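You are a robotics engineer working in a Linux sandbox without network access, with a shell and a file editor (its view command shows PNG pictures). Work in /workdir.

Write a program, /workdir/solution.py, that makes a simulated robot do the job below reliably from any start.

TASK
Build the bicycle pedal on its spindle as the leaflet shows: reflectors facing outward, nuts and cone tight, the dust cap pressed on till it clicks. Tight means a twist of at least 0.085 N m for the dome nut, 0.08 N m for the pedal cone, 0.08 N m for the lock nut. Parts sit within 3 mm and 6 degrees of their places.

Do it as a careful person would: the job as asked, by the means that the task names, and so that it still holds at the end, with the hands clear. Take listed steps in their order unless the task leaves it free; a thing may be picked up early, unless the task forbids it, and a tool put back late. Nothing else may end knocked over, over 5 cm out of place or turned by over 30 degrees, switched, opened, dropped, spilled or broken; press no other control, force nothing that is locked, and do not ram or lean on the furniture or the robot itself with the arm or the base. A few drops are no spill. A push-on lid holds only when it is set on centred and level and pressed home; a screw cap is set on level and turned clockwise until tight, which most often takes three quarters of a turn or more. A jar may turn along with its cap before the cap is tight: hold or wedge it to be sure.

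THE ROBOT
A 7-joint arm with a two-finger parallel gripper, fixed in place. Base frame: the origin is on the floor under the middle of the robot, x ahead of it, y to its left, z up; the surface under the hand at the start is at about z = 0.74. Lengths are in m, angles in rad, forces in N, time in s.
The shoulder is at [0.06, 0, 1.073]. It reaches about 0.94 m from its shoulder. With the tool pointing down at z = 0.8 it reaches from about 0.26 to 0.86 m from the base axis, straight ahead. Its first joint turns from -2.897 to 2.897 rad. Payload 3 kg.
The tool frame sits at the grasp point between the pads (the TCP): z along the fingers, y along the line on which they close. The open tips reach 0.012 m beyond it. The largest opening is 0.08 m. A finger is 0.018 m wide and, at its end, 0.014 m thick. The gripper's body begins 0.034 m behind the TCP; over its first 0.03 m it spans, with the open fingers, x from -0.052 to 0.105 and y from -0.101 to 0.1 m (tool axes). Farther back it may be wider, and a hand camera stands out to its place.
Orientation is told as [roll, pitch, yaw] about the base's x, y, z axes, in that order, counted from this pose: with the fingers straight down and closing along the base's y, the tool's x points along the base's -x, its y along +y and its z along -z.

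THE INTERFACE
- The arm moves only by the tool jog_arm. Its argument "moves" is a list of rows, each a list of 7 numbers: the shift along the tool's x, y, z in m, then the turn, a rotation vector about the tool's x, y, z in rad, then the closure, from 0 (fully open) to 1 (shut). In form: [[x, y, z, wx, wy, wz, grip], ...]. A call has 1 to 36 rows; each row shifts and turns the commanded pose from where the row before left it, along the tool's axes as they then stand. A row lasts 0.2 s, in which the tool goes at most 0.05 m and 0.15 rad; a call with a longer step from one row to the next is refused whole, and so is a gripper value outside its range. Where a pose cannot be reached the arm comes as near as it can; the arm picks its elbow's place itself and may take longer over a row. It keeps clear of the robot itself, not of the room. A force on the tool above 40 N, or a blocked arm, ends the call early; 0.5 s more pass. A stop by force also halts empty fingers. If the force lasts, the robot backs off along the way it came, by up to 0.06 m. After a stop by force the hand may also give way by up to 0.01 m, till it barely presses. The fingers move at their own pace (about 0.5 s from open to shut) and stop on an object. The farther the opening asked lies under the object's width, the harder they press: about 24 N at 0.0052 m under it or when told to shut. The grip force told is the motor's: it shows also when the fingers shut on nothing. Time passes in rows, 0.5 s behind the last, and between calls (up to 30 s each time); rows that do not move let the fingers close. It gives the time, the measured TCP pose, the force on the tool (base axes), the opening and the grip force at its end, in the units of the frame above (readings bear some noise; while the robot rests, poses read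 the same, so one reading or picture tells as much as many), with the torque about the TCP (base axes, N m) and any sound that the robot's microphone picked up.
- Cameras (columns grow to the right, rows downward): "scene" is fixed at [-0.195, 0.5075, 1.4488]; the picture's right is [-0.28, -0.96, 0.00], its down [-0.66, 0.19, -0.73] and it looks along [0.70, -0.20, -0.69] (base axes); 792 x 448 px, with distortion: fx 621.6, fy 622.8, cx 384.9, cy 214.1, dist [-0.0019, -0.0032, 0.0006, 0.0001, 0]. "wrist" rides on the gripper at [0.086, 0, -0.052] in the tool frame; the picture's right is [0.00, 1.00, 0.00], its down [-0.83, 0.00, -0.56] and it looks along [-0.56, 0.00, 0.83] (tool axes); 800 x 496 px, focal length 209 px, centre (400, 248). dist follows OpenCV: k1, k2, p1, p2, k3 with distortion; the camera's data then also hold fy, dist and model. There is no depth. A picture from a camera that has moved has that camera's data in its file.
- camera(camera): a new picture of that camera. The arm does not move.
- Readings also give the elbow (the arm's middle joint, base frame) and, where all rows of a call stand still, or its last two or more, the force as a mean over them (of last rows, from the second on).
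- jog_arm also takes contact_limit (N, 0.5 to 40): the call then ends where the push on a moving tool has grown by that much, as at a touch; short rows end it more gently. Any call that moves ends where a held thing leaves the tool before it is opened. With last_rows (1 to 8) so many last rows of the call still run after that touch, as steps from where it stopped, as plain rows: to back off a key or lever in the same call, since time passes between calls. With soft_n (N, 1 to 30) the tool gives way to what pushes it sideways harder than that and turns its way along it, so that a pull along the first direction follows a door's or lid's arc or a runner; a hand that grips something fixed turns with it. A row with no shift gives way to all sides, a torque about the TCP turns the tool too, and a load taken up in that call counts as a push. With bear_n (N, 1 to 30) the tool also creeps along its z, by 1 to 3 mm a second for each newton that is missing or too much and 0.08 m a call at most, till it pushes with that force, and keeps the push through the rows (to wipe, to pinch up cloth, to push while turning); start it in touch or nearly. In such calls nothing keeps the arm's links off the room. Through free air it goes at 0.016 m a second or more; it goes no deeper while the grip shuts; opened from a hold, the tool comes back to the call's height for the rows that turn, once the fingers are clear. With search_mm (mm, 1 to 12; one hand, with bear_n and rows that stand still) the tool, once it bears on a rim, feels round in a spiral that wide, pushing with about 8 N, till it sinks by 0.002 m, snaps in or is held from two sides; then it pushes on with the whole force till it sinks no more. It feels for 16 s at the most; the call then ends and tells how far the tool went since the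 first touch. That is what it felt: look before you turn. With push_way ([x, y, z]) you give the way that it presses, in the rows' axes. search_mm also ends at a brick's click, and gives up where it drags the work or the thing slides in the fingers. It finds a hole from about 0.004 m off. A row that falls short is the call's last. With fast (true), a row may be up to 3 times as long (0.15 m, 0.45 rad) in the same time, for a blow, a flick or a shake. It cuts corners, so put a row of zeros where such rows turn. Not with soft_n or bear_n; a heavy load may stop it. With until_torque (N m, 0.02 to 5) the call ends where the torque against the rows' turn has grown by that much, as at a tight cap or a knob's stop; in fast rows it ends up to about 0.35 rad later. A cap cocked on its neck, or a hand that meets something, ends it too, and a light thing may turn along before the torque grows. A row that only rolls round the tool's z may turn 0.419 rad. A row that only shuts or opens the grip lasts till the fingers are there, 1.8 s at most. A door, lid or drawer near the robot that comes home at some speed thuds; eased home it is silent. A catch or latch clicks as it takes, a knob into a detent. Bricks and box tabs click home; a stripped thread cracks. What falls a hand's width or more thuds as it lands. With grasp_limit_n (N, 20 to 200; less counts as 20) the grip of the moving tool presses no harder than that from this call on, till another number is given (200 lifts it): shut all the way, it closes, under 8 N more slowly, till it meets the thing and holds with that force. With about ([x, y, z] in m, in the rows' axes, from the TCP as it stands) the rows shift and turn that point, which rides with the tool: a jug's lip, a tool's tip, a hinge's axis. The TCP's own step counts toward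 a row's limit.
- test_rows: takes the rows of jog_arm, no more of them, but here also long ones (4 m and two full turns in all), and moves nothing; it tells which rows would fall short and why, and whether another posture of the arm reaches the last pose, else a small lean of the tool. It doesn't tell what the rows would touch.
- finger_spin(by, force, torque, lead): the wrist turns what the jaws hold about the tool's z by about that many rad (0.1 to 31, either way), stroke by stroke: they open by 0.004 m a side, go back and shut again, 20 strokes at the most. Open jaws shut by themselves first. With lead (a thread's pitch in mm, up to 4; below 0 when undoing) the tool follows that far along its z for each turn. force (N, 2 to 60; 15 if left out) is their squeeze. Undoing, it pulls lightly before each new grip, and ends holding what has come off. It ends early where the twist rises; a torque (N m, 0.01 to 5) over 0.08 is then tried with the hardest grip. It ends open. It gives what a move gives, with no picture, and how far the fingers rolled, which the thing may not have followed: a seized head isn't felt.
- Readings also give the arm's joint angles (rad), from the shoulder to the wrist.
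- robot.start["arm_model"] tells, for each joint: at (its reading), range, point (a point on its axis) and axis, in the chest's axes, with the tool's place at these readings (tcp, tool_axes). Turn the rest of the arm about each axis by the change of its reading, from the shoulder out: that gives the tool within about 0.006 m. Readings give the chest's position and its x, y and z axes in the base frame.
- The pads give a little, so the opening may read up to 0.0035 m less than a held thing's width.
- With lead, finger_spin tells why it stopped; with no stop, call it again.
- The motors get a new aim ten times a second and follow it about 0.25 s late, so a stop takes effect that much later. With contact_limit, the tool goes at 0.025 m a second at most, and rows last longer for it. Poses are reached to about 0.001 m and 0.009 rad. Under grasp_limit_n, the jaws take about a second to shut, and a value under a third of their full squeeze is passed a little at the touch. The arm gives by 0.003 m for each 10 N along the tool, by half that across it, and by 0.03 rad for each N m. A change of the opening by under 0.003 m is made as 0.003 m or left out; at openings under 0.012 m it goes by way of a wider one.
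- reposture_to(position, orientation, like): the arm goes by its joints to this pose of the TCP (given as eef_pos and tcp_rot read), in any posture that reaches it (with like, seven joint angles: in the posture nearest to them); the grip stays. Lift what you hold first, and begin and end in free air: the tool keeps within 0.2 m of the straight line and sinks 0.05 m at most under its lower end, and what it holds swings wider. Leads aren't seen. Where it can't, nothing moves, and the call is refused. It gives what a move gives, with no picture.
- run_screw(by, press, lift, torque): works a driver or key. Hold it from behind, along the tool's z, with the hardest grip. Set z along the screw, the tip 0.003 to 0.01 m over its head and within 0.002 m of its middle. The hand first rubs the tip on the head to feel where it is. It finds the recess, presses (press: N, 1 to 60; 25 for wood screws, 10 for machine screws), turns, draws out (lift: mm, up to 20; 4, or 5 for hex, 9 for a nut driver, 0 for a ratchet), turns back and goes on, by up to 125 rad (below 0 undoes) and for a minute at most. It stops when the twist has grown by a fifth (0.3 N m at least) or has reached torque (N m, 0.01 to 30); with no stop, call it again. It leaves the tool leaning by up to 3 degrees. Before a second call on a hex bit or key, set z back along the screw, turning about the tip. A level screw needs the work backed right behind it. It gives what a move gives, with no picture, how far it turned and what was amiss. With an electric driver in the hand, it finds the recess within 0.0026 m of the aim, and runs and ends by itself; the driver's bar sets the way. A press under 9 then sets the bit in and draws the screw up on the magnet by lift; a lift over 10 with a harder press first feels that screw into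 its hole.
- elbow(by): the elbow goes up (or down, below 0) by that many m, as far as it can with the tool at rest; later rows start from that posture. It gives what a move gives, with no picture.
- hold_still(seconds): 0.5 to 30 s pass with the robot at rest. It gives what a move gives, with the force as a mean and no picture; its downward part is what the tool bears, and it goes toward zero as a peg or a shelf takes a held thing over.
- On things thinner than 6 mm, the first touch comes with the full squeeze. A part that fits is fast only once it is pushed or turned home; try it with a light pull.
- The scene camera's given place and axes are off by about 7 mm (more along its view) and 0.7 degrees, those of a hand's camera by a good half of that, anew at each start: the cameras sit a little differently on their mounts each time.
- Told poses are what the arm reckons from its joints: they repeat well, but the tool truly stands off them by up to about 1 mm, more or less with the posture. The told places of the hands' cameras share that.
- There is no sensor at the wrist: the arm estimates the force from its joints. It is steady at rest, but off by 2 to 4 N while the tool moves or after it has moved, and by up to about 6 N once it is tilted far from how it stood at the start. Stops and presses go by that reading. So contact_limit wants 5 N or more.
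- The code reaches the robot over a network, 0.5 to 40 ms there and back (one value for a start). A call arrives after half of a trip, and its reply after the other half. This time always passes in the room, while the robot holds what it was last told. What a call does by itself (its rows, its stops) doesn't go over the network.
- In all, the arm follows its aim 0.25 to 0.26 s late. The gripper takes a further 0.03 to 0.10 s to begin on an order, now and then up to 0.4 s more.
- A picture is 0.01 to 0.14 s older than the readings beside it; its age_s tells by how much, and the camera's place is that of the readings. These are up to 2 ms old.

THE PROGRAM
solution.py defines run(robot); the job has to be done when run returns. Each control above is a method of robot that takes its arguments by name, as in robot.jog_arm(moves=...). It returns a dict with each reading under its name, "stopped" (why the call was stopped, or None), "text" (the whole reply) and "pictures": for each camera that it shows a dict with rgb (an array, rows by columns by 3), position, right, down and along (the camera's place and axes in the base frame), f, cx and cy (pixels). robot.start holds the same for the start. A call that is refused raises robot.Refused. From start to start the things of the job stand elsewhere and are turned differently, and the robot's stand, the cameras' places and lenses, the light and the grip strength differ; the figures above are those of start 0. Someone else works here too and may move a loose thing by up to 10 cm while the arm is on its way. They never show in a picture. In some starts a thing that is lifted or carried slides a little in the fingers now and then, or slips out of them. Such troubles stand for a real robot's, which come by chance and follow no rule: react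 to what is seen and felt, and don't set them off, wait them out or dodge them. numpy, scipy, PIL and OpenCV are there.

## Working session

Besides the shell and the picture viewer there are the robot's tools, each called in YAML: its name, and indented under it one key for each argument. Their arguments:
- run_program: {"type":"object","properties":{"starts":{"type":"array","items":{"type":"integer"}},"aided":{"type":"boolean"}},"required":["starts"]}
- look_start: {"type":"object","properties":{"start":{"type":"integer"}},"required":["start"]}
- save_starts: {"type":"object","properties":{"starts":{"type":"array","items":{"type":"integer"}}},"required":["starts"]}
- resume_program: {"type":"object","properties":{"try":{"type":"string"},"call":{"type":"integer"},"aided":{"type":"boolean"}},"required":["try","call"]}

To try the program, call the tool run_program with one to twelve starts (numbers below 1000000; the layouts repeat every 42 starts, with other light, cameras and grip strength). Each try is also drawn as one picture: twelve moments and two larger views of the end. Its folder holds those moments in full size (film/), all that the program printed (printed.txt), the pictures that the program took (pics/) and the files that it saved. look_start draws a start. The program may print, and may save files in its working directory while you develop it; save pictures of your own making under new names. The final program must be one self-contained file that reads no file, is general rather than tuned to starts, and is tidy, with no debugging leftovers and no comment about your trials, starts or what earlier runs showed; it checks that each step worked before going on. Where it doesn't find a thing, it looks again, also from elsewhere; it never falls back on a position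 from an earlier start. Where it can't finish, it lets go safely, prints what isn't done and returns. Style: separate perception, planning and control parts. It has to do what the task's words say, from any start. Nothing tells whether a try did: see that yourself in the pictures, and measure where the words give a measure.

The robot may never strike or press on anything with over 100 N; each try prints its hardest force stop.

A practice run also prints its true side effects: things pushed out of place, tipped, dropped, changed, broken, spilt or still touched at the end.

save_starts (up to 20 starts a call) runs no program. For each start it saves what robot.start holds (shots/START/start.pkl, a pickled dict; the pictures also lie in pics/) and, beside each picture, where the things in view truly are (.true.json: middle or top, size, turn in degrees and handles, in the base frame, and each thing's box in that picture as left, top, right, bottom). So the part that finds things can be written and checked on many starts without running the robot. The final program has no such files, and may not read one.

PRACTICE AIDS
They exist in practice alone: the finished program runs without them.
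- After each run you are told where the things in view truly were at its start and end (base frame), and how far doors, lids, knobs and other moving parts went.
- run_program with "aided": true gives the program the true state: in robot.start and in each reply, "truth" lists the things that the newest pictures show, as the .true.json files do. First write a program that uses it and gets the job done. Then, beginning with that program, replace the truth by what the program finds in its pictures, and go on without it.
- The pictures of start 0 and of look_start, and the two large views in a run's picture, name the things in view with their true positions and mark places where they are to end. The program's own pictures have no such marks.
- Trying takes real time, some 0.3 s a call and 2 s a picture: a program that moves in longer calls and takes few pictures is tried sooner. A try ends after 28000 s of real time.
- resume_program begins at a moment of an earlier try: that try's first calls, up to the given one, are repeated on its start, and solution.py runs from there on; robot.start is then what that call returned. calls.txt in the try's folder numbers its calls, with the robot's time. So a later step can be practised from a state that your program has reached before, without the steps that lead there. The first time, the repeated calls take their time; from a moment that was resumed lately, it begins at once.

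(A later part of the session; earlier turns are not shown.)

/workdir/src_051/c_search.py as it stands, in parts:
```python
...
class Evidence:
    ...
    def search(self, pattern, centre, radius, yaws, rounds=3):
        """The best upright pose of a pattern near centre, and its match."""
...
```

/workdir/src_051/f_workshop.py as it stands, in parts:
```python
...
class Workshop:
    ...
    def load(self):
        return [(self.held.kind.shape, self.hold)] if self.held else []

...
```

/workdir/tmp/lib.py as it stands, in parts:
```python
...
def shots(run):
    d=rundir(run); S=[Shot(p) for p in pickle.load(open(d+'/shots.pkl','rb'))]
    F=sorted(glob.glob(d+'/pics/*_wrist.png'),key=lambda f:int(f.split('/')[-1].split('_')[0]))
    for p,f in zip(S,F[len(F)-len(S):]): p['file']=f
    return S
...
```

run_program:
  starts: [1068,1069,1070,1071,1072,1073,1074,1075,1076,1077,1078,1079]
  aided: true

```text
start 1068: the program ran to its end; ended at 1695 s after 701 calls; force stops 0; side effects: none; picture: runs/051_start1068/film.png
truly, at the start (base frame, m): pedal ball race middle [0.469, 0.453, 0.762], turned -32.0 degrees; pedal ball race middle [0.496, 0.51, 0.762], turned -32.0 degrees; pedal frame middle [0.17, 0.737, 0.782], turned 106.0 degrees; rubber tread middle [0.126, 0.616, 0.774], turned -85.0 degrees; pedal reflector middle [0.394, 0.573, 0.779], turned 148.0 degrees; rubber tread middle [0.088, 0.845, 0.774], turned -45.0 degrees; pedal reflector middle [0.437, 0.547, 0.779], turned -32.0 degrees; end plate middle [0.39, 0.499, 0.764], turned -32.0 degrees; dome nut middle [0.305, 0.366, 0.747], turned 95.0 degrees; dome nut middle [0.161, 0.509, 0.747], turned -131.0 degrees; pedal cone middle [0.446, 0.686, 0.745], turned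 169.0 degrees; lock nut middle [0.425, 0.349, 0.744], turned -22.0 degrees; dust cap middle [0.037, 0.689, 0.757], turned -127.0 degrees; pedal parts board middle [0.431, 0.509, 0.753], turned -32.0 degrees
truly, at the end (base frame, m): pedal frame middle [0.289, 0.642, 0.821], turned 136.0 degrees; rubber tread middle [0.268, 0.662, 0.816], turned 136.0 degrees; pedal reflector middle [0.261, 0.669, 0.819], turned 136.0 degrees; rubber tread middle [0.31, 0.621, 0.816], turned -45.0 degrees; end plate middle [0.289, 0.642, 0.852], turned 135.0 degrees; dome nut middle [0.269, 0.661, 0.861], turned 143.0 degrees; dome nut middle [0.309, 0.623, 0.861], turned -109.0 degrees; dust cap middle [0.289, 0.642, 0.872], turned -141.0 degrees; pedal parts board middle [0.432, 0.509, 0.753], turned -32.0 degrees; pedal leaflet middle [0.537, 0.795, 0.873], turned -47.0 degrees
Setback: the part has left the fingers.
The pedal is built.

start 1069: the program ran to its end; ended at 1584 s after 631 calls; force stops 0; side effects: none; picture: runs/051_start1069/film.png
truly, at the start (base frame, m): pedal ball race middle [0.443, 0.473, 0.762], turned -41.0 degrees; pedal ball race middle [0.479, 0.525, 0.762], turned -41.0 degrees; pedal frame middle [0.393, 0.739, 0.782], turned 124.0 degrees; rubber tread middle [0.344, 0.457, 0.774], turned 157.0 degrees; pedal reflector middle [0.388, 0.603, 0.779], turned 139.0 degrees; rubber tread middle [0.173, 0.751, 0.774], turned 136.0 degrees; pedal reflector middle [0.426, 0.571, 0.779], turned -41.0 degrees; end plate middle [0.372, 0.531, 0.764], turned -41.0 degrees; dome nut middle [0.197, 0.681, 0.747], turned -65.0 degrees; dome nut middle [0.223, 0.729, 0.747], turned -169.0 degrees; pedal cone middle [0.485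, 0.609, 0.745], turned 103.0 degrees; lock nut middle [0.36, 0.416, 0.744], turned -39.0 degrees; dust cap middle [0.224, 0.792, 0.757], turned -141.0 degrees; bell dome middle [0.776, 0.253, 0.754], turned -45.0 degrees
truly, at the end (base frame, m): pedal frame middle [0.324, 0.677, 0.821], turned 133.0 degrees; rubber tread middle [0.304, 0.699, 0.816], turned 135.0 degrees; pedal reflector middle [0.297, 0.706, 0.819], turned 135.0 degrees; rubber tread middle [0.344, 0.656, 0.816], turned -48.0 degrees; end plate middle [0.324, 0.677, 0.852], turned -46.0 degrees; dome nut middle [0.305, 0.698, 0.861], turned -80.0 degrees; dome nut middle [0.343, 0.657, 0.861], turned -169.0 degrees; dust cap middle [0.324, 0.677, 0.872], turned 112.0 degrees; pedal parts board middle [0.415, 0.534, 0.753], turned -41.0 degrees; pedal leaflet middle [0.596, 0.859, 0.873], turned -45.0 degrees
Setback: the part has left the fingers.
The pedal is built.

start 1070: the program ran to its end; ended at 1416 s after 542 calls; force stops 0; side effects: none; picture: runs/051_start1070/film.png
truly, at the start (base frame, m): pedal ball race middle [0.505, 0.092, 0.762], turned -114.0 degrees; pedal ball race middle [0.565, 0.073, 0.762], turned -114.0 degrees; pedal frame middle [0.459, 0.453, 0.782], turned -136.0 degrees; rubber tread middle [0.71, 0.29, 0.774], turned -95.0 degrees; pedal reflector middle [0.614, 0.183, 0.779], turned 66.0 degrees; rubber tread middle [0.712, 0.367, 0.774], turned 145.0 degrees; pedal reflector middle [0.593, 0.137, 0.779], turned -114.0 degrees; end plate middle [0.54, 0.177, 0.764], turned -114.0 degrees; dome nut middle [0.686, 0.145, 0.747], turned -171.0 degrees; dome nut middle [0.838, 0.096, 0.747], turned 173.0 degrees; pedal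 cone middle [0.481, 0.313, 0.745], turned 152.0 degrees; lock nut middle [0.734, 0.201, 0.744], turned 93.0 degrees; dust cap middle [0.449, 0.573, 0.757], turned 177.0 degrees; pedal parts board middle [0.555, 0.138, 0.753], turned -114.0 degrees
truly, at the end (base frame, m): pedal frame middle [0.608, 0.35, 0.821], turned -89.0 degrees; rubber tread middle [0.607, 0.38, 0.816], turned 91.0 degrees; pedal reflector middle [0.606, 0.39, 0.819], turned 91.0 degrees; rubber tread middle [0.608, 0.321, 0.816], turned -91.0 degrees; end plate middle [0.607, 0.35, 0.852], turned -89.0 degrees; dome nut middle [0.607, 0.378, 0.861], turned -115.0 degrees; dome nut middle [0.608, 0.322, 0.861], turned -124.0 degrees; dust cap middle [0.608, 0.35, 0.872], turned 149.0 degrees; pedal leaflet middle [0.86, 0.441, 0.873], turned -93.0 degrees; pedal parts board middle [0.555, 0.138, 0.753], turned -114.0 degrees
The pedal is built.

start 1071: the program ran to its end; ended at 2869 s after 798 calls; force stops 0; side effects: none; picture: runs/051_start1071/film.png
truly, at the start (base frame, m): pedal ball race middle [0.632, 0.473, 0.762], turned -44.0 degrees; pedal ball race middle [0.67, 0.524, 0.762], turned -44.0 degrees; pedal frame middle [0.465, 0.688, 0.782], turned -107.0 degrees; rubber tread middle [0.241, 0.77, 0.774], turned -120.0 degrees; pedal reflector middle [0.584, 0.607, 0.779], turned 136.0 degrees; rubber tread middle [0.497, 0.43, 0.774], turned 168.0 degrees; pedal reflector middle [0.62, 0.572, 0.779], turned -44.0 degrees; end plate middle [0.564, 0.536, 0.764], turned -44.0 degrees; dome nut middle [0.375, 0.55, 0.747], turned 106.0 degrees; dome nut middle [0.476, 0.342, 0.747], turned -158.0 degrees; pedal cone middle [0.342, 0.433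, 0.745], turned -88.0 degrees; lock nut middle [0.535, 0.39, 0.744], turned -45.0 degrees; dust cap middle [0.214, 0.661, 0.757], turned -37.0 degrees; pawl middle [0.114, 0.793, 0.757], turned -45.0 degrees
truly, at the end (base frame, m): pedal frame middle [0.43, 0.571, 0.821], turned -44.0 degrees; rubber tread middle [0.452, 0.551, 0.816], turned -44.0 degrees; rubber tread middle [0.409, 0.591, 0.816], turned 135.0 degrees; pedal reflector middle [0.459, 0.544, 0.819], turned -44.0 degrees; end plate middle [0.431, 0.571, 0.852], turned -43.0 degrees; dome nut middle [0.451, 0.552, 0.861], turned 136.0 degrees; dome nut middle [0.41, 0.591, 0.861], turned -89.0 degrees; dust cap middle [0.43, 0.571, 0.872], turned -50.0 degrees; pedal parts board middle [0.606, 0.537, 0.753], turned -44.0 degrees; pedal leaflet middle [0.706, 0.767, 0.873], turned -38.0 degrees
Setback: the lock nut is not in its place.
Setback: the lock nut is not in its place.
The pedal is built.

start 1072: the program ran to its end; ended at 1516 s after 604 calls; force stops 0; side effects: none; picture: runs/051_start1072/film.png
truly, at the start (base frame, m): pedal ball race middle [0.424, -0.611, 0.762], turned -138.0 degrees; pedal ball race middle [0.471, -0.653, 0.762], turned -138.0 degrees; pedal frame middle [0.657, -0.129, 0.782], turned 122.0 degrees; rubber tread middle [0.89, -0.315, 0.774], turned 115.0 degrees; pedal reflector middle [0.561, -0.573, 0.779], turned 42.0 degrees; rubber tread middle [0.71, -0.354, 0.774], turned -53.0 degrees; pedal reflector middle [0.523, -0.607, 0.779], turned -138.0 degrees; end plate middle [0.491, -0.548, 0.764], turned -138.0 degrees; dome nut middle [0.481, -0.455, 0.747], turned -129.0 degrees; dome nut middle [0.54, -0.2,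 0.747], turned 179.0 degrees; pedal cone middle [0.671, -0.489, 0.745], turned 138.0 degrees; lock nut middle [0.608, -0.626, 0.744], turned -64.0 degrees; dust cap middle [0.507, -0.297, 0.757], turned -144.0 degrees
truly, at the end (base frame, m): pedal frame middle [0.607, -0.394, 0.821], turned 46.0 degrees; rubber tread middle [0.586, -0.415, 0.816], turned -136.0 degrees; rubber tread middle [0.627, -0.373, 0.816], turned 44.0 degrees; pedal reflector middle [0.634, -0.366, 0.819], turned 44.0 degrees; end plate middle [0.607, -0.393, 0.852], turned -134.0 degrees; dome nut middle [0.587, -0.414, 0.861], turned -50.0 degrees; dome nut middle [0.626, -0.374, 0.861], turned -130.0 degrees; dust cap middle [0.607, -0.394, 0.872], turned -146.0 degrees; pedal parts board middle [0.489, -0.59, 0.753], turned -138.0 degrees; pedal leaflet middle [0.877, -0.578, 0.873], turned -134.0 degrees
The pedal is built.

start 1073: the program ran to its end; ended at 1497 s after 600 calls; force stops 1, the hardest at 40 N; side effects: none; picture: runs/051_start1073/film.png
truly, at the start (base frame, m): pedal ball race middle [0.503, 0.317, 0.762], turned -37.0 degrees; pedal ball race middle [0.535, 0.372, 0.762], turned -37.0 degrees; pedal frame middle [0.134, 0.561, 0.782], turned 3.0 degrees; rubber tread middle [0.227, 0.405, 0.774], turned -120.0 degrees; pedal reflector middle [0.439, 0.444, 0.779], turned 143.0 degrees; rubber tread middle [0.244, 0.647, 0.774], turned -156.0 degrees; pedal reflector middle [0.479, 0.414, 0.779], turned -37.0 degrees; end plate middle [0.428, 0.371, 0.764], turned -37.0 degrees; dome nut middle [0.29, 0.581, 0.747], turned 148.0 degrees; dome nut middle [0.294, 0.434, 0.747], turned 81.0 degrees; pedal cone middle [0.39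, 0.274, 0.745], turned -69.0 degrees; lock nut middle [0.34, 0.356, 0.744], turned -66.0 degrees; dust cap middle [0.136, 0.666, 0.757], turned -139.0 degrees; pawl middle [-0.028, 0.722, 0.757], turned -45.0 degrees; hub ball race middle [0.004, 0.753, 0.762], turned -45.0 degrees; pawl middle [-0.063, 0.757, 0.757], turned -45.0 degrees
truly, at the end (base frame, m): pedal frame middle [0.289, 0.5, 0.821], turned -46.0 degrees; rubber tread middle [0.309, 0.478, 0.816], turned -47.0 degrees; rubber tread middle [0.268, 0.522, 0.816], turned 134.0 degrees; pedal reflector middle [0.315, 0.472, 0.819], turned -47.0 degrees; end plate middle [0.288, 0.5, 0.852], turned -47.0 degrees; dome nut middle [0.308, 0.48, 0.861], turned 13.0 degrees; dome nut middle [0.269, 0.52, 0.861], turned 120.0 degrees; dust cap middle [0.289, 0.5, 0.872], turned -157.0 degrees; pedal parts board middle [0.47, 0.377, 0.753], turned -37.0 degrees; pedal leaflet middle [0.423, 0.785, 0.873], turned -52.0 degrees
The pedal is built.

start 1074: the program ran to its end; ended at 1891 s after 753 calls; force stops 0; side effects: none; picture: runs/051_start1074/film.png
truly, at the start (base frame, m): pedal ball race middle [0.459, 0.364, 0.762], turned -28.0 degrees; pedal ball race middle [0.483, 0.423, 0.762], turned -28.0 degrees; pedal frame middle [0.243, 0.34, 0.782], turned 75.0 degrees; rubber tread middle [0.13, 0.679, 0.774], turned -30.0 degrees; pedal reflector middle [0.377, 0.479, 0.779], turned 152.0 degrees; rubber tread middle [0.099, 0.609, 0.774], turned -55.0 degrees; pedal reflector middle [0.421, 0.456, 0.779], turned -28.0 degrees; end plate middle [0.377, 0.406, 0.764], turned -28.0 degrees; dome nut middle [0.318, 0.271, 0.747], turned -159.0 degrees; dome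 nut middle [0.335, 0.599, 0.747], turned -173.0 degrees; pedal cone middle [0.056, 0.534, 0.745], turned 122.0 degrees; lock nut middle [0.167, 0.543, 0.744], turned 25.0 degrees; dust cap middle [0.213, 0.431, 0.757], turned 145.0 degrees; pedal parts board middle [0.418, 0.418, 0.753], turned -28.0 degrees; pedal leaflet middle [0.515, 0.68, 0.873], turned -36.0 degrees
truly, at the end (base frame, m): pedal frame middle [0.253, 0.536, 0.821], turned 133.0 degrees; rubber tread middle [0.233, 0.557, 0.816], turned 130.0 degrees; rubber tread middle [0.273, 0.515, 0.816], turned -49.0 degrees; pedal reflector middle [0.279, 0.508, 0.819], turned -50.0 degrees; end plate middle [0.253, 0.536, 0.852], turned -47.0 degrees; dome nut middle [0.234, 0.556, 0.861], turned -45.0 degrees; dome nut middle [0.272, 0.516, 0.861], turned 124.0 degrees; dust cap middle [0.253, 0.536, 0.872], turned 158.0 degrees; pedal parts board middle [0.418, 0.418, 0.753], turned -28.0 degrees; pedal leaflet middle [0.515, 0.68, 0.873], turned -36.0 degrees
Setback: the part has left the fingers.
Setback: the jaws closed to 0.0 mm on the lock nut.
The pedal is built.

start 1075: the program ran to its end; ended at 1548 s after 574 calls; force stops 0; side effects: none; picture: runs/051_start1075/film.png
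truly, at the start (base frame, m): pedal ball race middle [0.542, 0.48, 0.762], turned -40.0 degrees; pedal ball race middle [0.577, 0.533, 0.762], turned -40.0 degrees; pedal frame middle [0.219, 0.725, 0.782], turned -61.0 degrees; rubber tread middle [0.022, 0.698, 0.774], turned -147.0 degrees; pedal reflector middle [0.485, 0.61, 0.779], turned 140.0 degrees; rubber tread middle [0.397, 0.673, 0.774], turned 64.0 degrees; pedal reflector middle [0.524, 0.578, 0.779], turned -40.0 degrees; end plate middle [0.471, 0.538, 0.764], turned -40.0 degrees; dome nut middle [0.358, 0.524, 0.747], turned 49.0 degrees; dome nut middle [0.302, 0.5, 0.747], turned -30.0 degrees; pedal cone middle [0.363, 0.318, 0.745], turned -24.0 degrees; lock nut middle [0.299, 0.44, 0.744], turned 52.0 degrees; dust cap middle [0.146, 0.659, 0.757], turned -33.0 degrees
truly, at the end (base frame, m): pedal frame middle [0.324, 0.606, 0.821], turned -44.0 degrees; rubber tread middle [0.302, 0.626, 0.816], turned 139.0 degrees; rubber tread middle [0.345, 0.586, 0.816], turned -45.0 degrees; pedal reflector middle [0.352, 0.579, 0.819], turned -45.0 degrees; end plate middle [0.324, 0.606, 0.852], turned -43.0 degrees; dome nut middle [0.345, 0.587, 0.861], turned 29.0 degrees; dome nut middle [0.304, 0.625, 0.861], turned 4.0 degrees; dust cap middle [0.324, 0.606, 0.872], turned -59.0 degrees; pedal parts board middle [0.513, 0.541, 0.753], turned -40.0 degrees; pedal leaflet middle [0.558, 0.827, 0.873], turned -34.0 degrees
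The pedal is built.

start 1076: the program ran to its end; ended at 1617 s after 646 calls; force stops 0; side effects: none; picture: runs/051_start1076/film.png
truly, at the start (base frame, m): pedal ball race middle [0.574, 0.378, 0.762], turned -38.0 degrees; pedal ball race middle [0.608, 0.431, 0.762], turned -38.0 degrees; pedal frame middle [0.262, 0.519, 0.782], turned -178.0 degrees; rubber tread middle [0.284, 0.372, 0.774], turned 84.0 degrees; pedal reflector middle [0.514, 0.506, 0.779], turned 142.0 degrees; rubber tread middle [0.413, 0.378, 0.774], turned -173.0 degrees; pedal reflector middle [0.553, 0.475, 0.779], turned -38.0 degrees; end plate middle [0.501, 0.433, 0.764], turned -38.0 degrees; dome nut middle [0.218, 0.579, 0.747], turned -34.0 degrees; dome nut middle [0.355, 0.612, 0.747], turned -37.0 degrees; pedal cone middle [0.526, 0.306, 0.745], turned 84.0 degrees; lock nut middle [0.405, 0.296, 0.744], turned -104.0 degrees; dust cap middle [0.103, 0.619, 0.757], turned 157.0 degrees
truly, at the end (base frame, m): pedal frame middle [0.395, 0.536, 0.821], turned 135.0 degrees; rubber tread middle [0.375, 0.558, 0.816], turned 136.0 degrees; rubber tread middle [0.416, 0.516, 0.816], turned -47.0 degrees; pedal reflector middle [0.423, 0.509, 0.819], turned -47.0 degrees; end plate middle [0.395, 0.536, 0.852], turned -45.0 degrees; dome nut middle [0.375, 0.556, 0.861], turned -2.0 degrees; dome nut middle [0.415, 0.516, 0.861], turned 138.0 degrees; dust cap middle [0.395, 0.536, 0.872], turned 126.0 degrees; pedal parts board middle [0.543, 0.438, 0.753], turned -38.0 degrees; pedal leaflet middle [0.529, 0.804, 0.873], turned -34.0 degrees
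Setback: the dome nut is not where it was.
Setback: the cone is upside down.
The pedal is built.

start 1077: the program ran to its end; ended at 1654 s after 705 calls; force stops 0; side effects: none; picture: runs/051_start1077/film.png
truly, at the start (base frame, m): pedal ball race middle [0.573, 0.44, 0.762], turned -45.0 degrees; pedal ball race middle [0.612, 0.49, 0.762], turned -45.0 degrees; pedal frame middle [0.25, 0.784, 0.782], turned 159.0 degrees; rubber tread middle [0.427, 0.781, 0.774], turned 19.0 degrees; pedal reflector middle [0.527, 0.574, 0.779], turned 135.0 degrees; rubber tread middle [0.279, 0.646, 0.774], turned 71.0 degrees; pedal reflector middle [0.562, 0.539, 0.779], turned -45.0 degrees; end plate middle [0.506, 0.503, 0.764], turned -45.0 degrees; dome nut middle [0.456, 0.682, 0.747], turned -41.0 degrees; dome nut middle [0.412, 0.476, 0.747], turned -169.0 degrees; pedal cone middle [0.673, 0.631, 0.745], turned -19.0 degrees; lock nut middle [0.533, 0.386, 0.744], turned -51.0 degrees; dust cap middle [0.211, 0.56, 0.757], turned -51.0 degrees; pedal parts board middle [0.549, 0.503, 0.753], turned -45.0 degrees
truly, at the end (base frame, m): pedal frame middle [0.395, 0.607, 0.821], turned 135.0 degrees; rubber tread middle [0.375, 0.628, 0.816], turned 136.0 degrees; pedal reflector middle [0.422, 0.579, 0.819], turned -47.0 degrees; rubber tread middle [0.416, 0.586, 0.816], turned -47.0 degrees; end plate middle [0.395, 0.607, 0.852], turned -46.0 degrees; dome nut middle [0.415, 0.587, 0.861], turned 16.0 degrees; dome nut middle [0.375, 0.626, 0.861], turned -142.0 degrees; dust cap middle [0.395, 0.607, 0.872], turned -66.0 degrees; pedal parts board middle [0.548, 0.503, 0.753], turned -45.0 degrees; pedal leaflet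 middle [0.565, 0.886, 0.873], turned -42.0 degrees
Setback: the dome nut is not where it was.
The pedal is built.

start 1078: the program ran to its end; ended at 1921 s after 714 calls; force stops 0; side effects: none; picture: runs/051_start1078/film.png
truly, at the start (base frame, m): pedal ball race middle [0.806, -0.066, 0.762], turned -81.0 degrees; pedal ball race middle [0.867, -0.049, 0.762], turned -81.0 degrees; pedal frame middle [0.621, 0.007, 0.782], turned -99.0 degrees; rubber tread middle [0.603, 0.095, 0.774], turned 58.0 degrees; pedal reflector middle [0.848, 0.069, 0.779], turned 99.0 degrees; rubber tread middle [0.761, 0.425, 0.774], turned -123.0 degrees; pedal reflector middle [0.856, 0.02, 0.779], turned -81.0 degrees; end plate middle [0.79, 0.025, 0.764], turned -81.0 degrees; dome nut middle [0.838, 0.26, 0.747], turned 109.0 degrees; dome nut middle [0.681, 0.137, 0.747], turned -112.0 degrees; pedal cone middle [0.877, 0.13, 0.745], turned -145.0 degrees; lock nut middle [0.668, 0.192, 0.744], turned -81.0 degrees; dust cap middle [0.768, 0.331, 0.757], turned -80.0 degrees; pedal parts board middle [0.824, 0.0, 0.753], turned -81.0 degrees
truly, at the end (base frame, m): pedal frame middle [0.759, 0.15, 0.821], turned -90.0 degrees; rubber tread middle [0.759, 0.179, 0.816], turned 92.0 degrees; pedal reflector middle [0.758, 0.188, 0.819], turned 92.0 degrees; rubber tread middle [0.759, 0.12, 0.816], turned -89.0 degrees; end plate middle [0.759, 0.149, 0.852], turned -89.0 degrees; dome nut middle [0.759, 0.122, 0.861], turned -1.0 degrees; dome nut middle [0.758, 0.178, 0.861], turned -12.0 degrees; dust cap middle [0.759, 0.15, 0.872], turned -95.0 degrees; pedal parts board middle [0.824, 0.0, 0.753], turned -81.0 degrees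; pedal leaflet middle [1.08, 0.093, 0.873], turned -82.0 degrees
Setback: the dome nut is not where it was.
The pedal is built.

start 1079: the program ran to its end; ended at 1749 s after 753 calls; force stops 0; side effects: none; picture: runs/051_start1079/film.png
truly, at the start (base frame, m): pedal ball race middle [0.466, 0.392, 0.762], turned -39.0 degrees; pedal ball race middle [0.5, 0.445, 0.762], turned -39.0 degrees; pedal frame middle [0.094, 0.639, 0.782], turned -46.0 degrees; rubber tread middle [0.222, 0.555, 0.774], turned 145.0 degrees; pedal reflector middle [0.407, 0.521, 0.779], turned 141.0 degrees; rubber tread middle [0.322, 0.765, 0.774], turned 161.0 degrees; pedal reflector middle [0.446, 0.489, 0.779], turned -39.0 degrees; end plate middle [0.393, 0.448, 0.764], turned -39.0 degrees; dome nut middle [0.358, 0.624, 0.747], turned -146.0 degrees; dome nut middle [0.221, 0.619, 0.747], turned -42.0 degrees; pedal cone middle [0.524, 0.53, 0.745], turned -21.0 degrees; lock nut middle [0.594, 0.472, 0.744], turned 134.0 degrees; dust cap middle [0.117, 0.505, 0.757], turned 43.0 degrees; pedal parts board middle [0.436, 0.453, 0.753], turned -39.0 degrees
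truly, at the end (base frame, m): pedal frame middle [0.289, 0.572, 0.821], turned -45.0 degrees; rubber tread middle [0.31, 0.551, 0.816], turned -46.0 degrees; pedal reflector middle [0.261, 0.598, 0.819], turned 138.0 degrees; rubber tread middle [0.268, 0.592, 0.816], turned 138.0 degrees; end plate middle [0.289, 0.571, 0.852], turned -44.0 degrees; dome nut middle [0.269, 0.591, 0.861], turned 171.0 degrees; dome nut middle [0.309, 0.552, 0.861], turned -13.0 degrees; dust cap middle [0.289, 0.572, 0.872], turned 15.0 degrees; pedal parts board middle [0.435, 0.453, 0.753], turned -39.0 degrees; pedal leaflet middle [0.509, 0.816, 0.873], turned -37.0 degrees
Setback: the dome nut is not where it was.
Setback: the dust cap is not in its place.
The pedal is built.
```

```bash
cd /workdir; awk '/STEP cone/{f=1} /STEP dust/{f=0} f' runs/051_start1071/log.txt | grep "^#" | grep -v "edges\|line \|elbow\|seen tread\|frame (" | cut -c1-130 | uniq -c | head -70
```

```text
      1 # STEP cone
      1 #  confirm cone (341.96 433.27 739.99 yaw -0.0 tilt -0.0 -0.0) moved 0.9 0.83
      1 #  confirm cone (341.92 433.32 739.99 yaw -0.0 tilt -0.0 0.0) moved 0.1 0.83
      1 #   at rest: off [-0.2  0.1] change [0.85 0.09 0.  ] [-0.1 -0.   0. ] 0.69
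      1 #  took cone gap 18.5 lean -0 twist 48 hold (-0.61 0.06 -13.03 yaw -105.1 tilt 0.1 0.1)
      1 #   in flight: change [-0.06  0.02  0.07] [0. 0. 0.] 0.67 0.67 <- 0.65
      1 #   lowered to [-0.02 -0.05 18.36] [ 0.5 -0.3  3. ] True
      1 #   lowered to [ 0.28 -0.15  4.86] [3.2 1.2 5.3] False
      1 #   felt [ 0.3 -0.1  4.9] [0.9 0.3 4.2]
      9 #   spin 0.12 fingers rolled: 1.047 strokes: 1
      1 #   spin 0.12 fingers rolled: 0.733 strokes: 2 stopped: the twist at the wrist
      1 #   spin 0.16799999999999998 fingers rolled: 0.035 strokes: 2 stopped: the twist at the wrist
      1 #   spin 0.12 fingers rolled: 0.017 strokes: 2 stopped: the twist at the wrist
      1 #  seen cone (-0.05 0.16 -0.02 yaw 0.0 tilt 0.0 -0.0) 0.83
      1 # STEP lock nut
      1 #  confirm lock nut (535.22 390.33 739.99 yaw 15.4 tilt 0.0 -0.0) moved 1.3 0.84
      1 #  confirm lock nut (535.20 390.06 739.98 yaw 15.9 tilt 0.0 -0.0) moved 0.3 0.77
      1 #   at rest: off [ 0.1 -0.1] change [0.22 0.11 0.  ] [-0.  -0.   2.1] 0.79
      1 #  took lock nut gap 13.6 lean -0 twist 37 hold (-0.27 0.10 -13.02 yaw -58.0 tilt -0.1 0.2)
      1 #   in flight: change [-0.02 -0.01  0.02] [-0.  0. -0.] 0.78 0.78 <- 0.78
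      1 #   lowered to [-0.66  0.54  9.51] [-1.  -2.   8.4] False
      1 #   lowered to [-0.56  0.64  9.51] [-1.  -2.2  8.6] False
      1 #   in flight: change [-0.02 -0.   -0.05] [-0.  0. -0.] 0.79 0.79 <- 0.77
      1 #   lowered to [0.68 0.14 9.05] [-1.5 -3.1  7.8] False
      1 #   lowered to [ 0.68 -0.06  8.85] [-2.  -3.1  8. ] False
      1 #   in flight: change [-0.02 -0.    0.01] [-0.  0. -0.] 0.77 0.77 <- 0.77
      1 #   lowered to [ 0.56 -0.35  6.55] [ 1.4 -2.8 -0.9] True
      1 #   felt [ 0.3 -0.   6.6] [ 0.2 -1.5  1.8]
      7 #   spin 0.15 fingers rolled: 1.047 strokes: 1
      1 #   spin 0.15 fingers rolled: 0.035 strokes: 2 stopped: the twist at the wrist
      1 #   spin 0.21 fingers rolled: 1.047 strokes: 2
      7 #   spin 0.15 fingers rolled: 1.047 strokes: 2
      1 #   spin 0.15 fingers rolled: 0.209 strokes: 2 stopped: the twist at the wrist
      1 #   spin 0.21 fingers rolled: 1.047 strokes: 2
     10 #   spin 0.15 fingers rolled: 1.047 strokes: 2
      1 #  seen lock nut (-0.24 -0.01 -0.32 yaw 43.5 tilt -0.0 0.0) 0.88
      1 # SETBACK the lock nut is not in its place [416. 568. 912.]
      1 #  seen lock nut (-0.16 0.21 -0.05 yaw 44.2 tilt 0.1 0.0) 0.88
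      1 #  MEND lock nut -0.1
      3 #   spin 0.15 fingers rolled: 1.047 strokes: 1
      1 #   spin 0.15 fingers rolled: 0.035 strokes: 2 stopped: the twist at the wrist
      1 #   spin 0.21 fingers rolled: 1.047 strokes: 2
      2 #   spin 0.15 fingers rolled: 1.047 strokes: 2
      1 #   spin 0.15 fingers rolled: 0.209 strokes: 2 stopped: the twist at the wrist
      1 #   spin 0.21 fingers rolled: 1.047 strokes: 2
      2 #   spin 0.15 fingers rolled: 1.047 strokes: 2
      1 #   spin 0.15 fingers rolled: 0.209 strokes: 2 stopped: the twist at the wrist
      1 #   spin 0.21 fingers rolled: 1.047 strokes: 2
      3 #   spin 0.15 fingers rolled: 1.047 strokes: 2
      1 #   spin 0.15 fingers rolled: 0.209 strokes: 2 stopped: the twist at the wrist
      1 #   spin 0.21 fingers rolled: 1.047 strokes: 2
      3 #   spin 0.15 fingers rolled: 1.047 strokes: 2
      1 #   spin 0.15 fingers rolled: 0.209 strokes: 2 stopped: the twist at the wrist
      1 #   spin 0.21 fingers rolled: 1.047 strokes: 2
     11 #   spin 0.15 fingers rolled: 1.047 strokes: 2
      1 #  seen lock nut (-0.22 0.12 -0.07 yaw 43.1 tilt 0.0 0.0) 0.89
      1 # SETBACK the lock nut is not in its place [416. 568. 912.]
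      1 #  seen lock nut (-0.17 0.13 -0.11 yaw 45.0 tilt 0.0 0.0) 0.89
      1 #  MEND lock nut -0.1
      3 #   spin 0.15 fingers rolled: 1.047 strokes: 1
      1 #   spin 0.15 fingers rolled: 0.192 strokes: 2 stopped: the twist at the wrist
      1 #   spin 0.21 fingers rolled: 1.047 strokes: 2
      4 #   spin 0.15 fingers rolled: 1.047 strokes: 2
      1 #   spin 0.15 fingers rolled: 0.209 strokes: 2 stopped: the twist at the wrist
      1 #   spin 0.21 fingers rolled: 1.047 strokes: 2
     16 #   spin 0.15 fingers rolled: 1.047 strokes: 2
      1 #   spin 0.15 fingers rolled: 0.192 strokes: 2 stopped: the twist at the wrist
      1 #   spin 0.21 fingers rolled: 1.047 strokes: 2
      1 #   spin 0.15 fingers rolled: 1.047 strokes: 2
      1 #  seen lock nut (-0.10 0.22 -0.22 yaw 44.0 tilt 0.1 -0.0) 0.89
```

```bash
cd /workdir; for r in 1076 1077 1078 1079; do grep "^#" runs/051_start$r/log.txt | grep -v "  lead\|edges\|line \|elbow\|seen tread\|frame (\|neighbour" | grep -B1 -A4 "dome nut is not where" | cut -c1-130; grep "found dome" runs/051_start$r/log.txt; echo; done;  awk '/STEP cone/{f=1} /STEP lock/{f=0} f' runs/051_start1076/log.txt | grep "^#" | grep -v "  lead\|edges\|line \|elbow\|seen tread\|frame (" | cut -c1-130 | uniq -c | head -40
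```

```text
#  confirm dome nut (218.41 578.79 740.00 yaw 0.0 tilt -0.0 -0.0) moved 0.0 0.41
# SETBACK the dome nut is not where it was [218. 579. 779.]
#   flat 0.59 free 0.60
#   flat 0.50 free 0.57
#   flat 0.78 free 0.82
#  SIGHTING dome nut [218. 579. 740.] (210.85 526.05 740.00 yaw -0.0 tilt 0.0 -0.0) 1.65
# found dome nut (355.53 612.04 740.00 yaw 0.0 tilt 0.0 -0.0) 1.57
# found dome nut (218.09 579.03 740.00 yaw 0.0 tilt -0.0 0.0) 1.47

#  confirm dome nut (455.22 683.21 740.00 yaw -0.0 tilt -0.0 -0.0) moved 0.0 0.41
# SETBACK the dome nut is not where it was [455. 683. 779.]
#   flat 0.40 free 0.48
#   flat 0.40 free 0.53
#   flat 0.67 free 0.69
#  SIGHTING dome nut [455. 683. 740.] (533.70 665.61 739.99 yaw -0.0 tilt -0.0 0.0) 1.56
# found dome nut (410.84 477.33 740.00 yaw -0.0 tilt -0.0 0.0) 1.67
# found dome nut (455.34 683.28 740.00 yaw -0.0 tilt -0.0 -0.0) 1.56

#  confirm dome nut (839.58 259.88 740.00 yaw 0.0 tilt -0.0 -0.0) moved 0.0 0.42
# SETBACK the dome nut is not where it was [838. 260. 781.]
#   flat 0.51 free 0.54
#   flat 0.53 free 0.53
#   flat 0.74 free 0.78
#  SIGHTING dome nut [840. 260. 740.] (764.35 266.30 740.00 yaw 0.0 tilt -0.0 -0.0) 1.61
# found dome nut (682.35 135.73 740.00 yaw 0.0 tilt 0.0 -0.0) 1.59
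# found dome nut (839.22 258.99 740.00 yaw 0.0 tilt 0.0 -0.0) 1.58

#  confirm dome nut (220.73 618.58 740.00 yaw -0.0 tilt 0.0 -0.0) moved 0.0 0.36
# SETBACK the dome nut is not where it was [221. 619. 779.]
#   flat 0.55 free 0.61
#   flat 0.55 free 0.61
#   flat 0.72 free 0.73
#  SIGHTING dome nut [221. 619. 740.] (265.24 702.54 740.00 yaw 0.0 tilt 0.0 0.0) 1.58
# found dome nut (357.11 623.65 740.00 yaw 0.0 tilt -0.0 -0.0) 1.55
# found dome nut (219.99 618.33 740.00 yaw -0.0 tilt -0.0 -0.0) 1.53

      1 # STEP cone
      1 #  confirm cone (526.65 305.95 740.00 yaw 0.0 tilt 0.0 -0.0) moved 0.3 0.84
      1 #  confirm cone (526.41 305.68 740.00 yaw 0.0 tilt 0.0 0.0) moved 0.4 0.79
      1 #   at rest: off [ 0.3 -0.1] change [ 0.3  -0.15  0.  ] [-0.   0.1 -0. ] 0.73
      1 #  took cone gap 18.8 lean -0 twist 42 hold (-0.56 -0.17 -12.78 yaw -75.0 tilt 0.3 0.0)
      1 #   in flight: change [-0.06 -0.01  0.01] [ 0.  0. -0.] 0.74 0.74 <- 0.73
      1 #   lowered to [-0.93  0.55 12.06] [-0.9 -1.2  2.3] True
      1 #   lowered to [-0.83  0.55 11.86] [-0.9 -1.4  2.3] True
      1 #   in flight: change [-0.01  0.05 -0.31] [0. 0. 0.] 0.45 0.43 <- 0.41
      1 #   lowered to [-0.38  0.76  9.63] [-5.  -2.3  1.6] True
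      1 #   lowered to [-0.31  0.75  9.43] [-5.9 -1.9  2.5] True
      1 #   in flight: change [ 0.01 -0.    8.33] [-0. -0.  0.] 0.58 0.52 <- 0.49
      1 #   felt [-0.4  0.7 -0.2] [-9.4 -4.7  7.2]
      1 # SETBACK the cone is upside down [397. 537. 882.]
      1 #  put down cone (240.49 670.01 750.18 yaw 29.7 tilt -0.1 0.1) lean 0
      1 #  confirm cone (239.61 670.04 740.00 yaw 29.7 tilt -0.0 0.0) moved 10.0 0.84
      1 #  confirm cone (239.85 669.96 740.00 yaw 29.7 tilt -0.0 0.0) moved 0.2 0.77
      1 #  confirm cone (240.37 669.89 739.99 yaw 29.7 tilt -0.0 0.0) moved 0.5 0.72
      1 #   at rest: off [ 0.4 -0.2] change [ 0.36 -0.12  0.  ] [-0. -0. -0.] 0.72
      1 #  took cone gap 19.1 lean -0 twist 45 hold (-0.73 -0.14 -12.75 yaw -89.9 tilt 0.2 0.2)
      1 #  put down cone (240.29 669.07 739.84 yaw 15.1 tilt -0.1 -0.1) lean 0
      1 #  confirm cone (240.06 669.04 740.00 yaw 15.1 tilt -0.0 0.0) moved 0.2 0.81
      1 #  confirm cone (240.38 669.37 740.00 yaw 15.1 tilt -0.0 0.0) moved 0.5 0.79
      1 #   at rest: off [-0.1  0.2] change [ 0.79 -0.16 -0.  ] [-0. -0. -0.] 0.72
      1 #  took cone gap 18.8 lean -0 twist 45 hold (-0.71 -0.17 -13.05 yaw -105.0 tilt 0.3 0.0)
      1 #   in flight: change [-0.06 -0.   -0.04] [ 0.  0. -0.] 0.72 0.72 <- 0.70
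      1 #   lowered to [0.38 0.15 4.95] [-0.5 -0.3  2.5] True
      1 #   felt [0.4 0.2 5. ] [ 0.7 -1.2  8.2]
     10 #   spin 0.12 fingers rolled: 1.047 strokes: 1
      1 #   spin 0.12 fingers rolled: 0.367 strokes: 2 stopped: the twist at the wrist
      1 #   spin 0.16799999999999998 fingers rolled: 1.047 strokes: 2
      1 #   spin 0.12 fingers rolled: 0.035 strokes: 2 stopped: the twist at the wrist
      1 #  seen cone (0.05 -0.14 -0.41 yaw 0.0 tilt 0.0 -0.0) 0.83
```

```bash
cd /workdir; grep -h "heard" runs/051_start1071/log.txt | grep -o "'heard': '[^']*'"; awk '/STEP dust/{f=1} f' runs/051_start1079/log.txt | grep "^#" | grep "pressed\|seen dust\|MEND\|SETB" | cut -c1-100 | tail -22; cat > tmp/y1.py <<'E'
import pickle,glob,re,numpy as np
A=[];B=[]
for d in sorted(glob.glob('runs/04[248]_start*')+glob.glob('runs/05*_start*')):
    try: S=pickle.load(open(d+'/shots.pkl','rb'))
    except Exception as e: continue
    L=open(d+'/log.txt').read()
    if 'seen dust cap' not in L: continue
    sy=float(re.search(r'# stand .*? yaw (\S+)',L)[1])
    T={}
    for s in S[-4:]:
        for x in s.get('truth') or []: T[(x['name'],tuple(np.round(np.array(x['centre'][:2])/.02)))]=x
    w=lambda a:(a+90)%180-90
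    tr=[w(x['turn_deg']-sy) for k,x in T.items() if 'tread' in k[0]]; fr=[w(x['turn_deg']-sy) for k,x in T.items() if 'pedal frame' in k[0]]
    seen=[float(v) for v in re.findall(r'seen tread \(.*? yaw (\S+)',L)[-2:]]
    A+=tr; B+=[t-fr[0] for t in tr] if fr else []
    print(d[9:],np.round(tr,1),np.round(fr,1),seen,L.count('SQUARE'),end=' | ')
print(); print(np.percentile(np.abs(A),[50,90,97,100]),np.percentile(np.abs(B),[50,90,97,100]))
E
python3 - <<'E'
import pickle
S=pickle.load(open('/workdir/runs/051_start1079/shots.pkl','rb')); print(S[-1]['truth'][0])
E
```

```text
'heard': 'snap'
#   pressed None [-3.3  0.6  8.2] [0.1 0.5 2. ]
#   pressed None [-3.6  0.1 11. ] [0.3 1.  2. ]
#   pressed None [-3.8  0.8 12.8] [0.5 0.9 2. ]
#   pressed None [-4.3  0.1 16.8] [0.4 1.  1.8]
#   pressed None [-5.  -0.4 18.9] [0.5 1.2 1.8]
#   pressed None [-5.8 -1.5 23. ] [0.5 1.5 1.8]
#   pressed None [-4.6 -1.4 25.4] [0.6 1.5 1.8]
#   pressed None [-6.9 -3.6 29.5] [0.7 1.8 1.7]
#  seen dust cap (0.09 -1.02 1.14 yaw 0.0 tilt -0.0 0.1) 0.84
# SETBACK the dust cap is not in its place [302. 567. 912.]
#  seen dust cap (0.02 -1.13 0.96 yaw -0.0 tilt -0.0 -0.1) 0.83
#  MEND dust cap 1.0
#   pressed None [-2.4  1.4  6.5] [0.5 0.8 2.1]
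#   pressed None [-2.7  1.8  7.8] [0.6 0.6 2.1]
#   pressed None [-2.1  0.9 10.8] [0.6 1.1 2. ]
#   pressed None [-1.5  1.  12. ] [0.4 1.1 2. ]
#   pressed None [-2.3 -0.4 16.6] [0.5 1.3 1.9]
#   pressed None [-3.8 -0.5 18.9] [0.9 1.3 1.9]
#   pressed None [-2.8 -0.2 21.2] [0.9 1.5 1.8]
#   pressed None [-4.2 -1.8 26. ] [1.2 1.8 1.6]
#   pressed snap [-4.7 -2.1 26.1] [0.7 1.  1. ]
#  seen dust cap (-0.12 -0.78 -0.26 yaw -0.0 tilt -0.0 0.0) 0.82
{'name': 'pedal ball race', 'centre': [0.289, 0.572, 0.78], 'size': [0.019, 0.019, 0.005], 'yaw': -32.0, 'tilt': 0, 'foot_top_z': [0.778, 0.783]}
```

```bash
cd /workdir; sed -n '/^def hops/,$p' src/d_planning.py; cat > tmp/i2.py <<'E'
import glob,re,collections
H=collections.defaultdict(list)
for d in sorted(glob.glob('runs/048_start*')+glob.glob('runs/05*_start*')):
    L=open(d+'/log.txt').read()
    for part in re.split(r'# STEP ',L)[1:]:
        name=part.split('\n')[0]; n=part.count('#   line'); H[name].append(n)
        if n>2: print(d[9:],name,n,[re.sub(r'\s+',' ',m) for m in re.findall(r'lowered to (\[.*?\])',part)][1::2][:7])
for k,v in H.items(): print(k,sorted(collections.Counter(v).items()))
E
python3 tmp/i2.py | cut -c1-230
```

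```text
def hops(kind):
    """Offsets from its seat at which a part is tried, one after the other."""
    yield np.eye(4)
    for size in (0.7, 1.4, 2.1):
        if kind in (FRAME_KIND, PLATE_KIND):
            yield from (turn(z=side * size * 0.035) for side in SIDES)
        yield from (shift(x, y) for x, y in polygon(size, 4 if size < 1 else 6))
start1048 lock nut 4 ['[-0.23 0.31 9.21]', '[-1.04 0.4 9.74]', '[ 0.66 -0.41 6.36]']
start1051 lock nut 3 ['[0.17 0.8 9.94]', '[-0.75 0.25 9.91]']
start1052 lock nut 4 ['[ 0.7 -0.27 9.56]', '[ 0.42 0.74 10.24]', '[-0.74 0.63 10.1 ]']
start1053 end plate 3 ['[0.51 0.14 7.57]', '[ 0.34 -0.07 9.02]', '[0.56 0.14 1.42]']
start1053 lock nut 3 ['[ 0.63 -0.79 8.88]', '[ 0.37 -0.53 8.44]']
start1058 lock nut 4 ['[ 0.42 -0.09 9.04]', '[-0.45 0.1 9.69]', '[ 0.81 -0.79 6.48]']
start1059 lower ball race 3 ['[ 0.25 -0.1 82.46]', '[ 0.29 0.33 82.59]']
start1062 dome nut 3 ['[1.18 0.55 8.46]']
start1064 lock nut 3 ['[ 0.73 -0.25 8.58]', '[ 0.27 -0.67 7.49]']
start1066 lock nut 3 ['[1.01 0.3 9.26]', '[ 0.69 -0.27 8.83]']
start1068 lower ball race 5 ['[ 2.000e-02 -3.600e-01 8.243e+01]', '[ 0.39 0.35 82.84]', '[-0.47 -0.14 82.8 ]', '[ 2.000e-02 -7.200e-01 7.407e+01]']
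start1068 cone 3 ['[ 0.07 0.06 17.87]', '[ 0.23 -0.44 4.83]']
start1068 lock nut 5 ['[0.28 0.12 9.81]', '[ 1.18 -0.04 9.34]', '[-0.63 0.09 10.14]', '[ 0.95 -1.13 6.4 ]']
start1070 cone 3 ['[ 0.24 -0.1 18.65]', '[ 0.15 0.18 19.12]']
start1071 lock nut 3 ['[-0.56 0.64 9.51]', '[ 0.68 -0.06 8.85]']
start1073 lock nut 4 ['[0.95 1.2 9.77]', '[-0.33 0.67 9.93]', '[ 0.43 -0.53 9.38]']
start1074 lower ball race 5 ['[ 4.0000e-02 -8.0000e-02 1.0485e+02]', '[-3.000e-02 3.200e-01 1.043e+02]', '[-0.4 -0.44 81.42]', '[ 0.57 -0.79 74.46]']
start1074 lock nut 4 ['[ 0.01 -0.05 9.02]', '[-0.38 0.65 9.72]', '[ 0.45 -0.57 6.41]']
start1075 cone 3 ['[ 0.3 -0.37 17.88]', '[0.12 0.12 4.3 ]']
start1076 cone 3 ['[-0.83 0.55 11.86]', '[-0.31 0.75 9.43]']
start1077 lock nut 4 ['[ 0.29 0.61 10.11]', '[0.17 0.45 9.87]', '[-0.79 0.2 9.97]']
lower ball race [(1, 18), (2, 12), (3, 1), (5, 2)]
frame [(1, 32), (2, 1)]
tread [(0, 1), (1, 62), (2, 2)]
reflector [(1, 63), (2, 1)]
end plate [(1, 30), (2, 1), (3, 1)]
dome nut [(1, 62), (2, 1), (3, 1)]
upper ball race [(0, 1), (1, 30), (2, 1)]
cone [(1, 25), (2, 2), (3, 4)]
lock nut [(1, 15), (2, 4), (3, 5), (4, 6), (5, 1)]
dust cap [(1, 29), (2, 2)]
```

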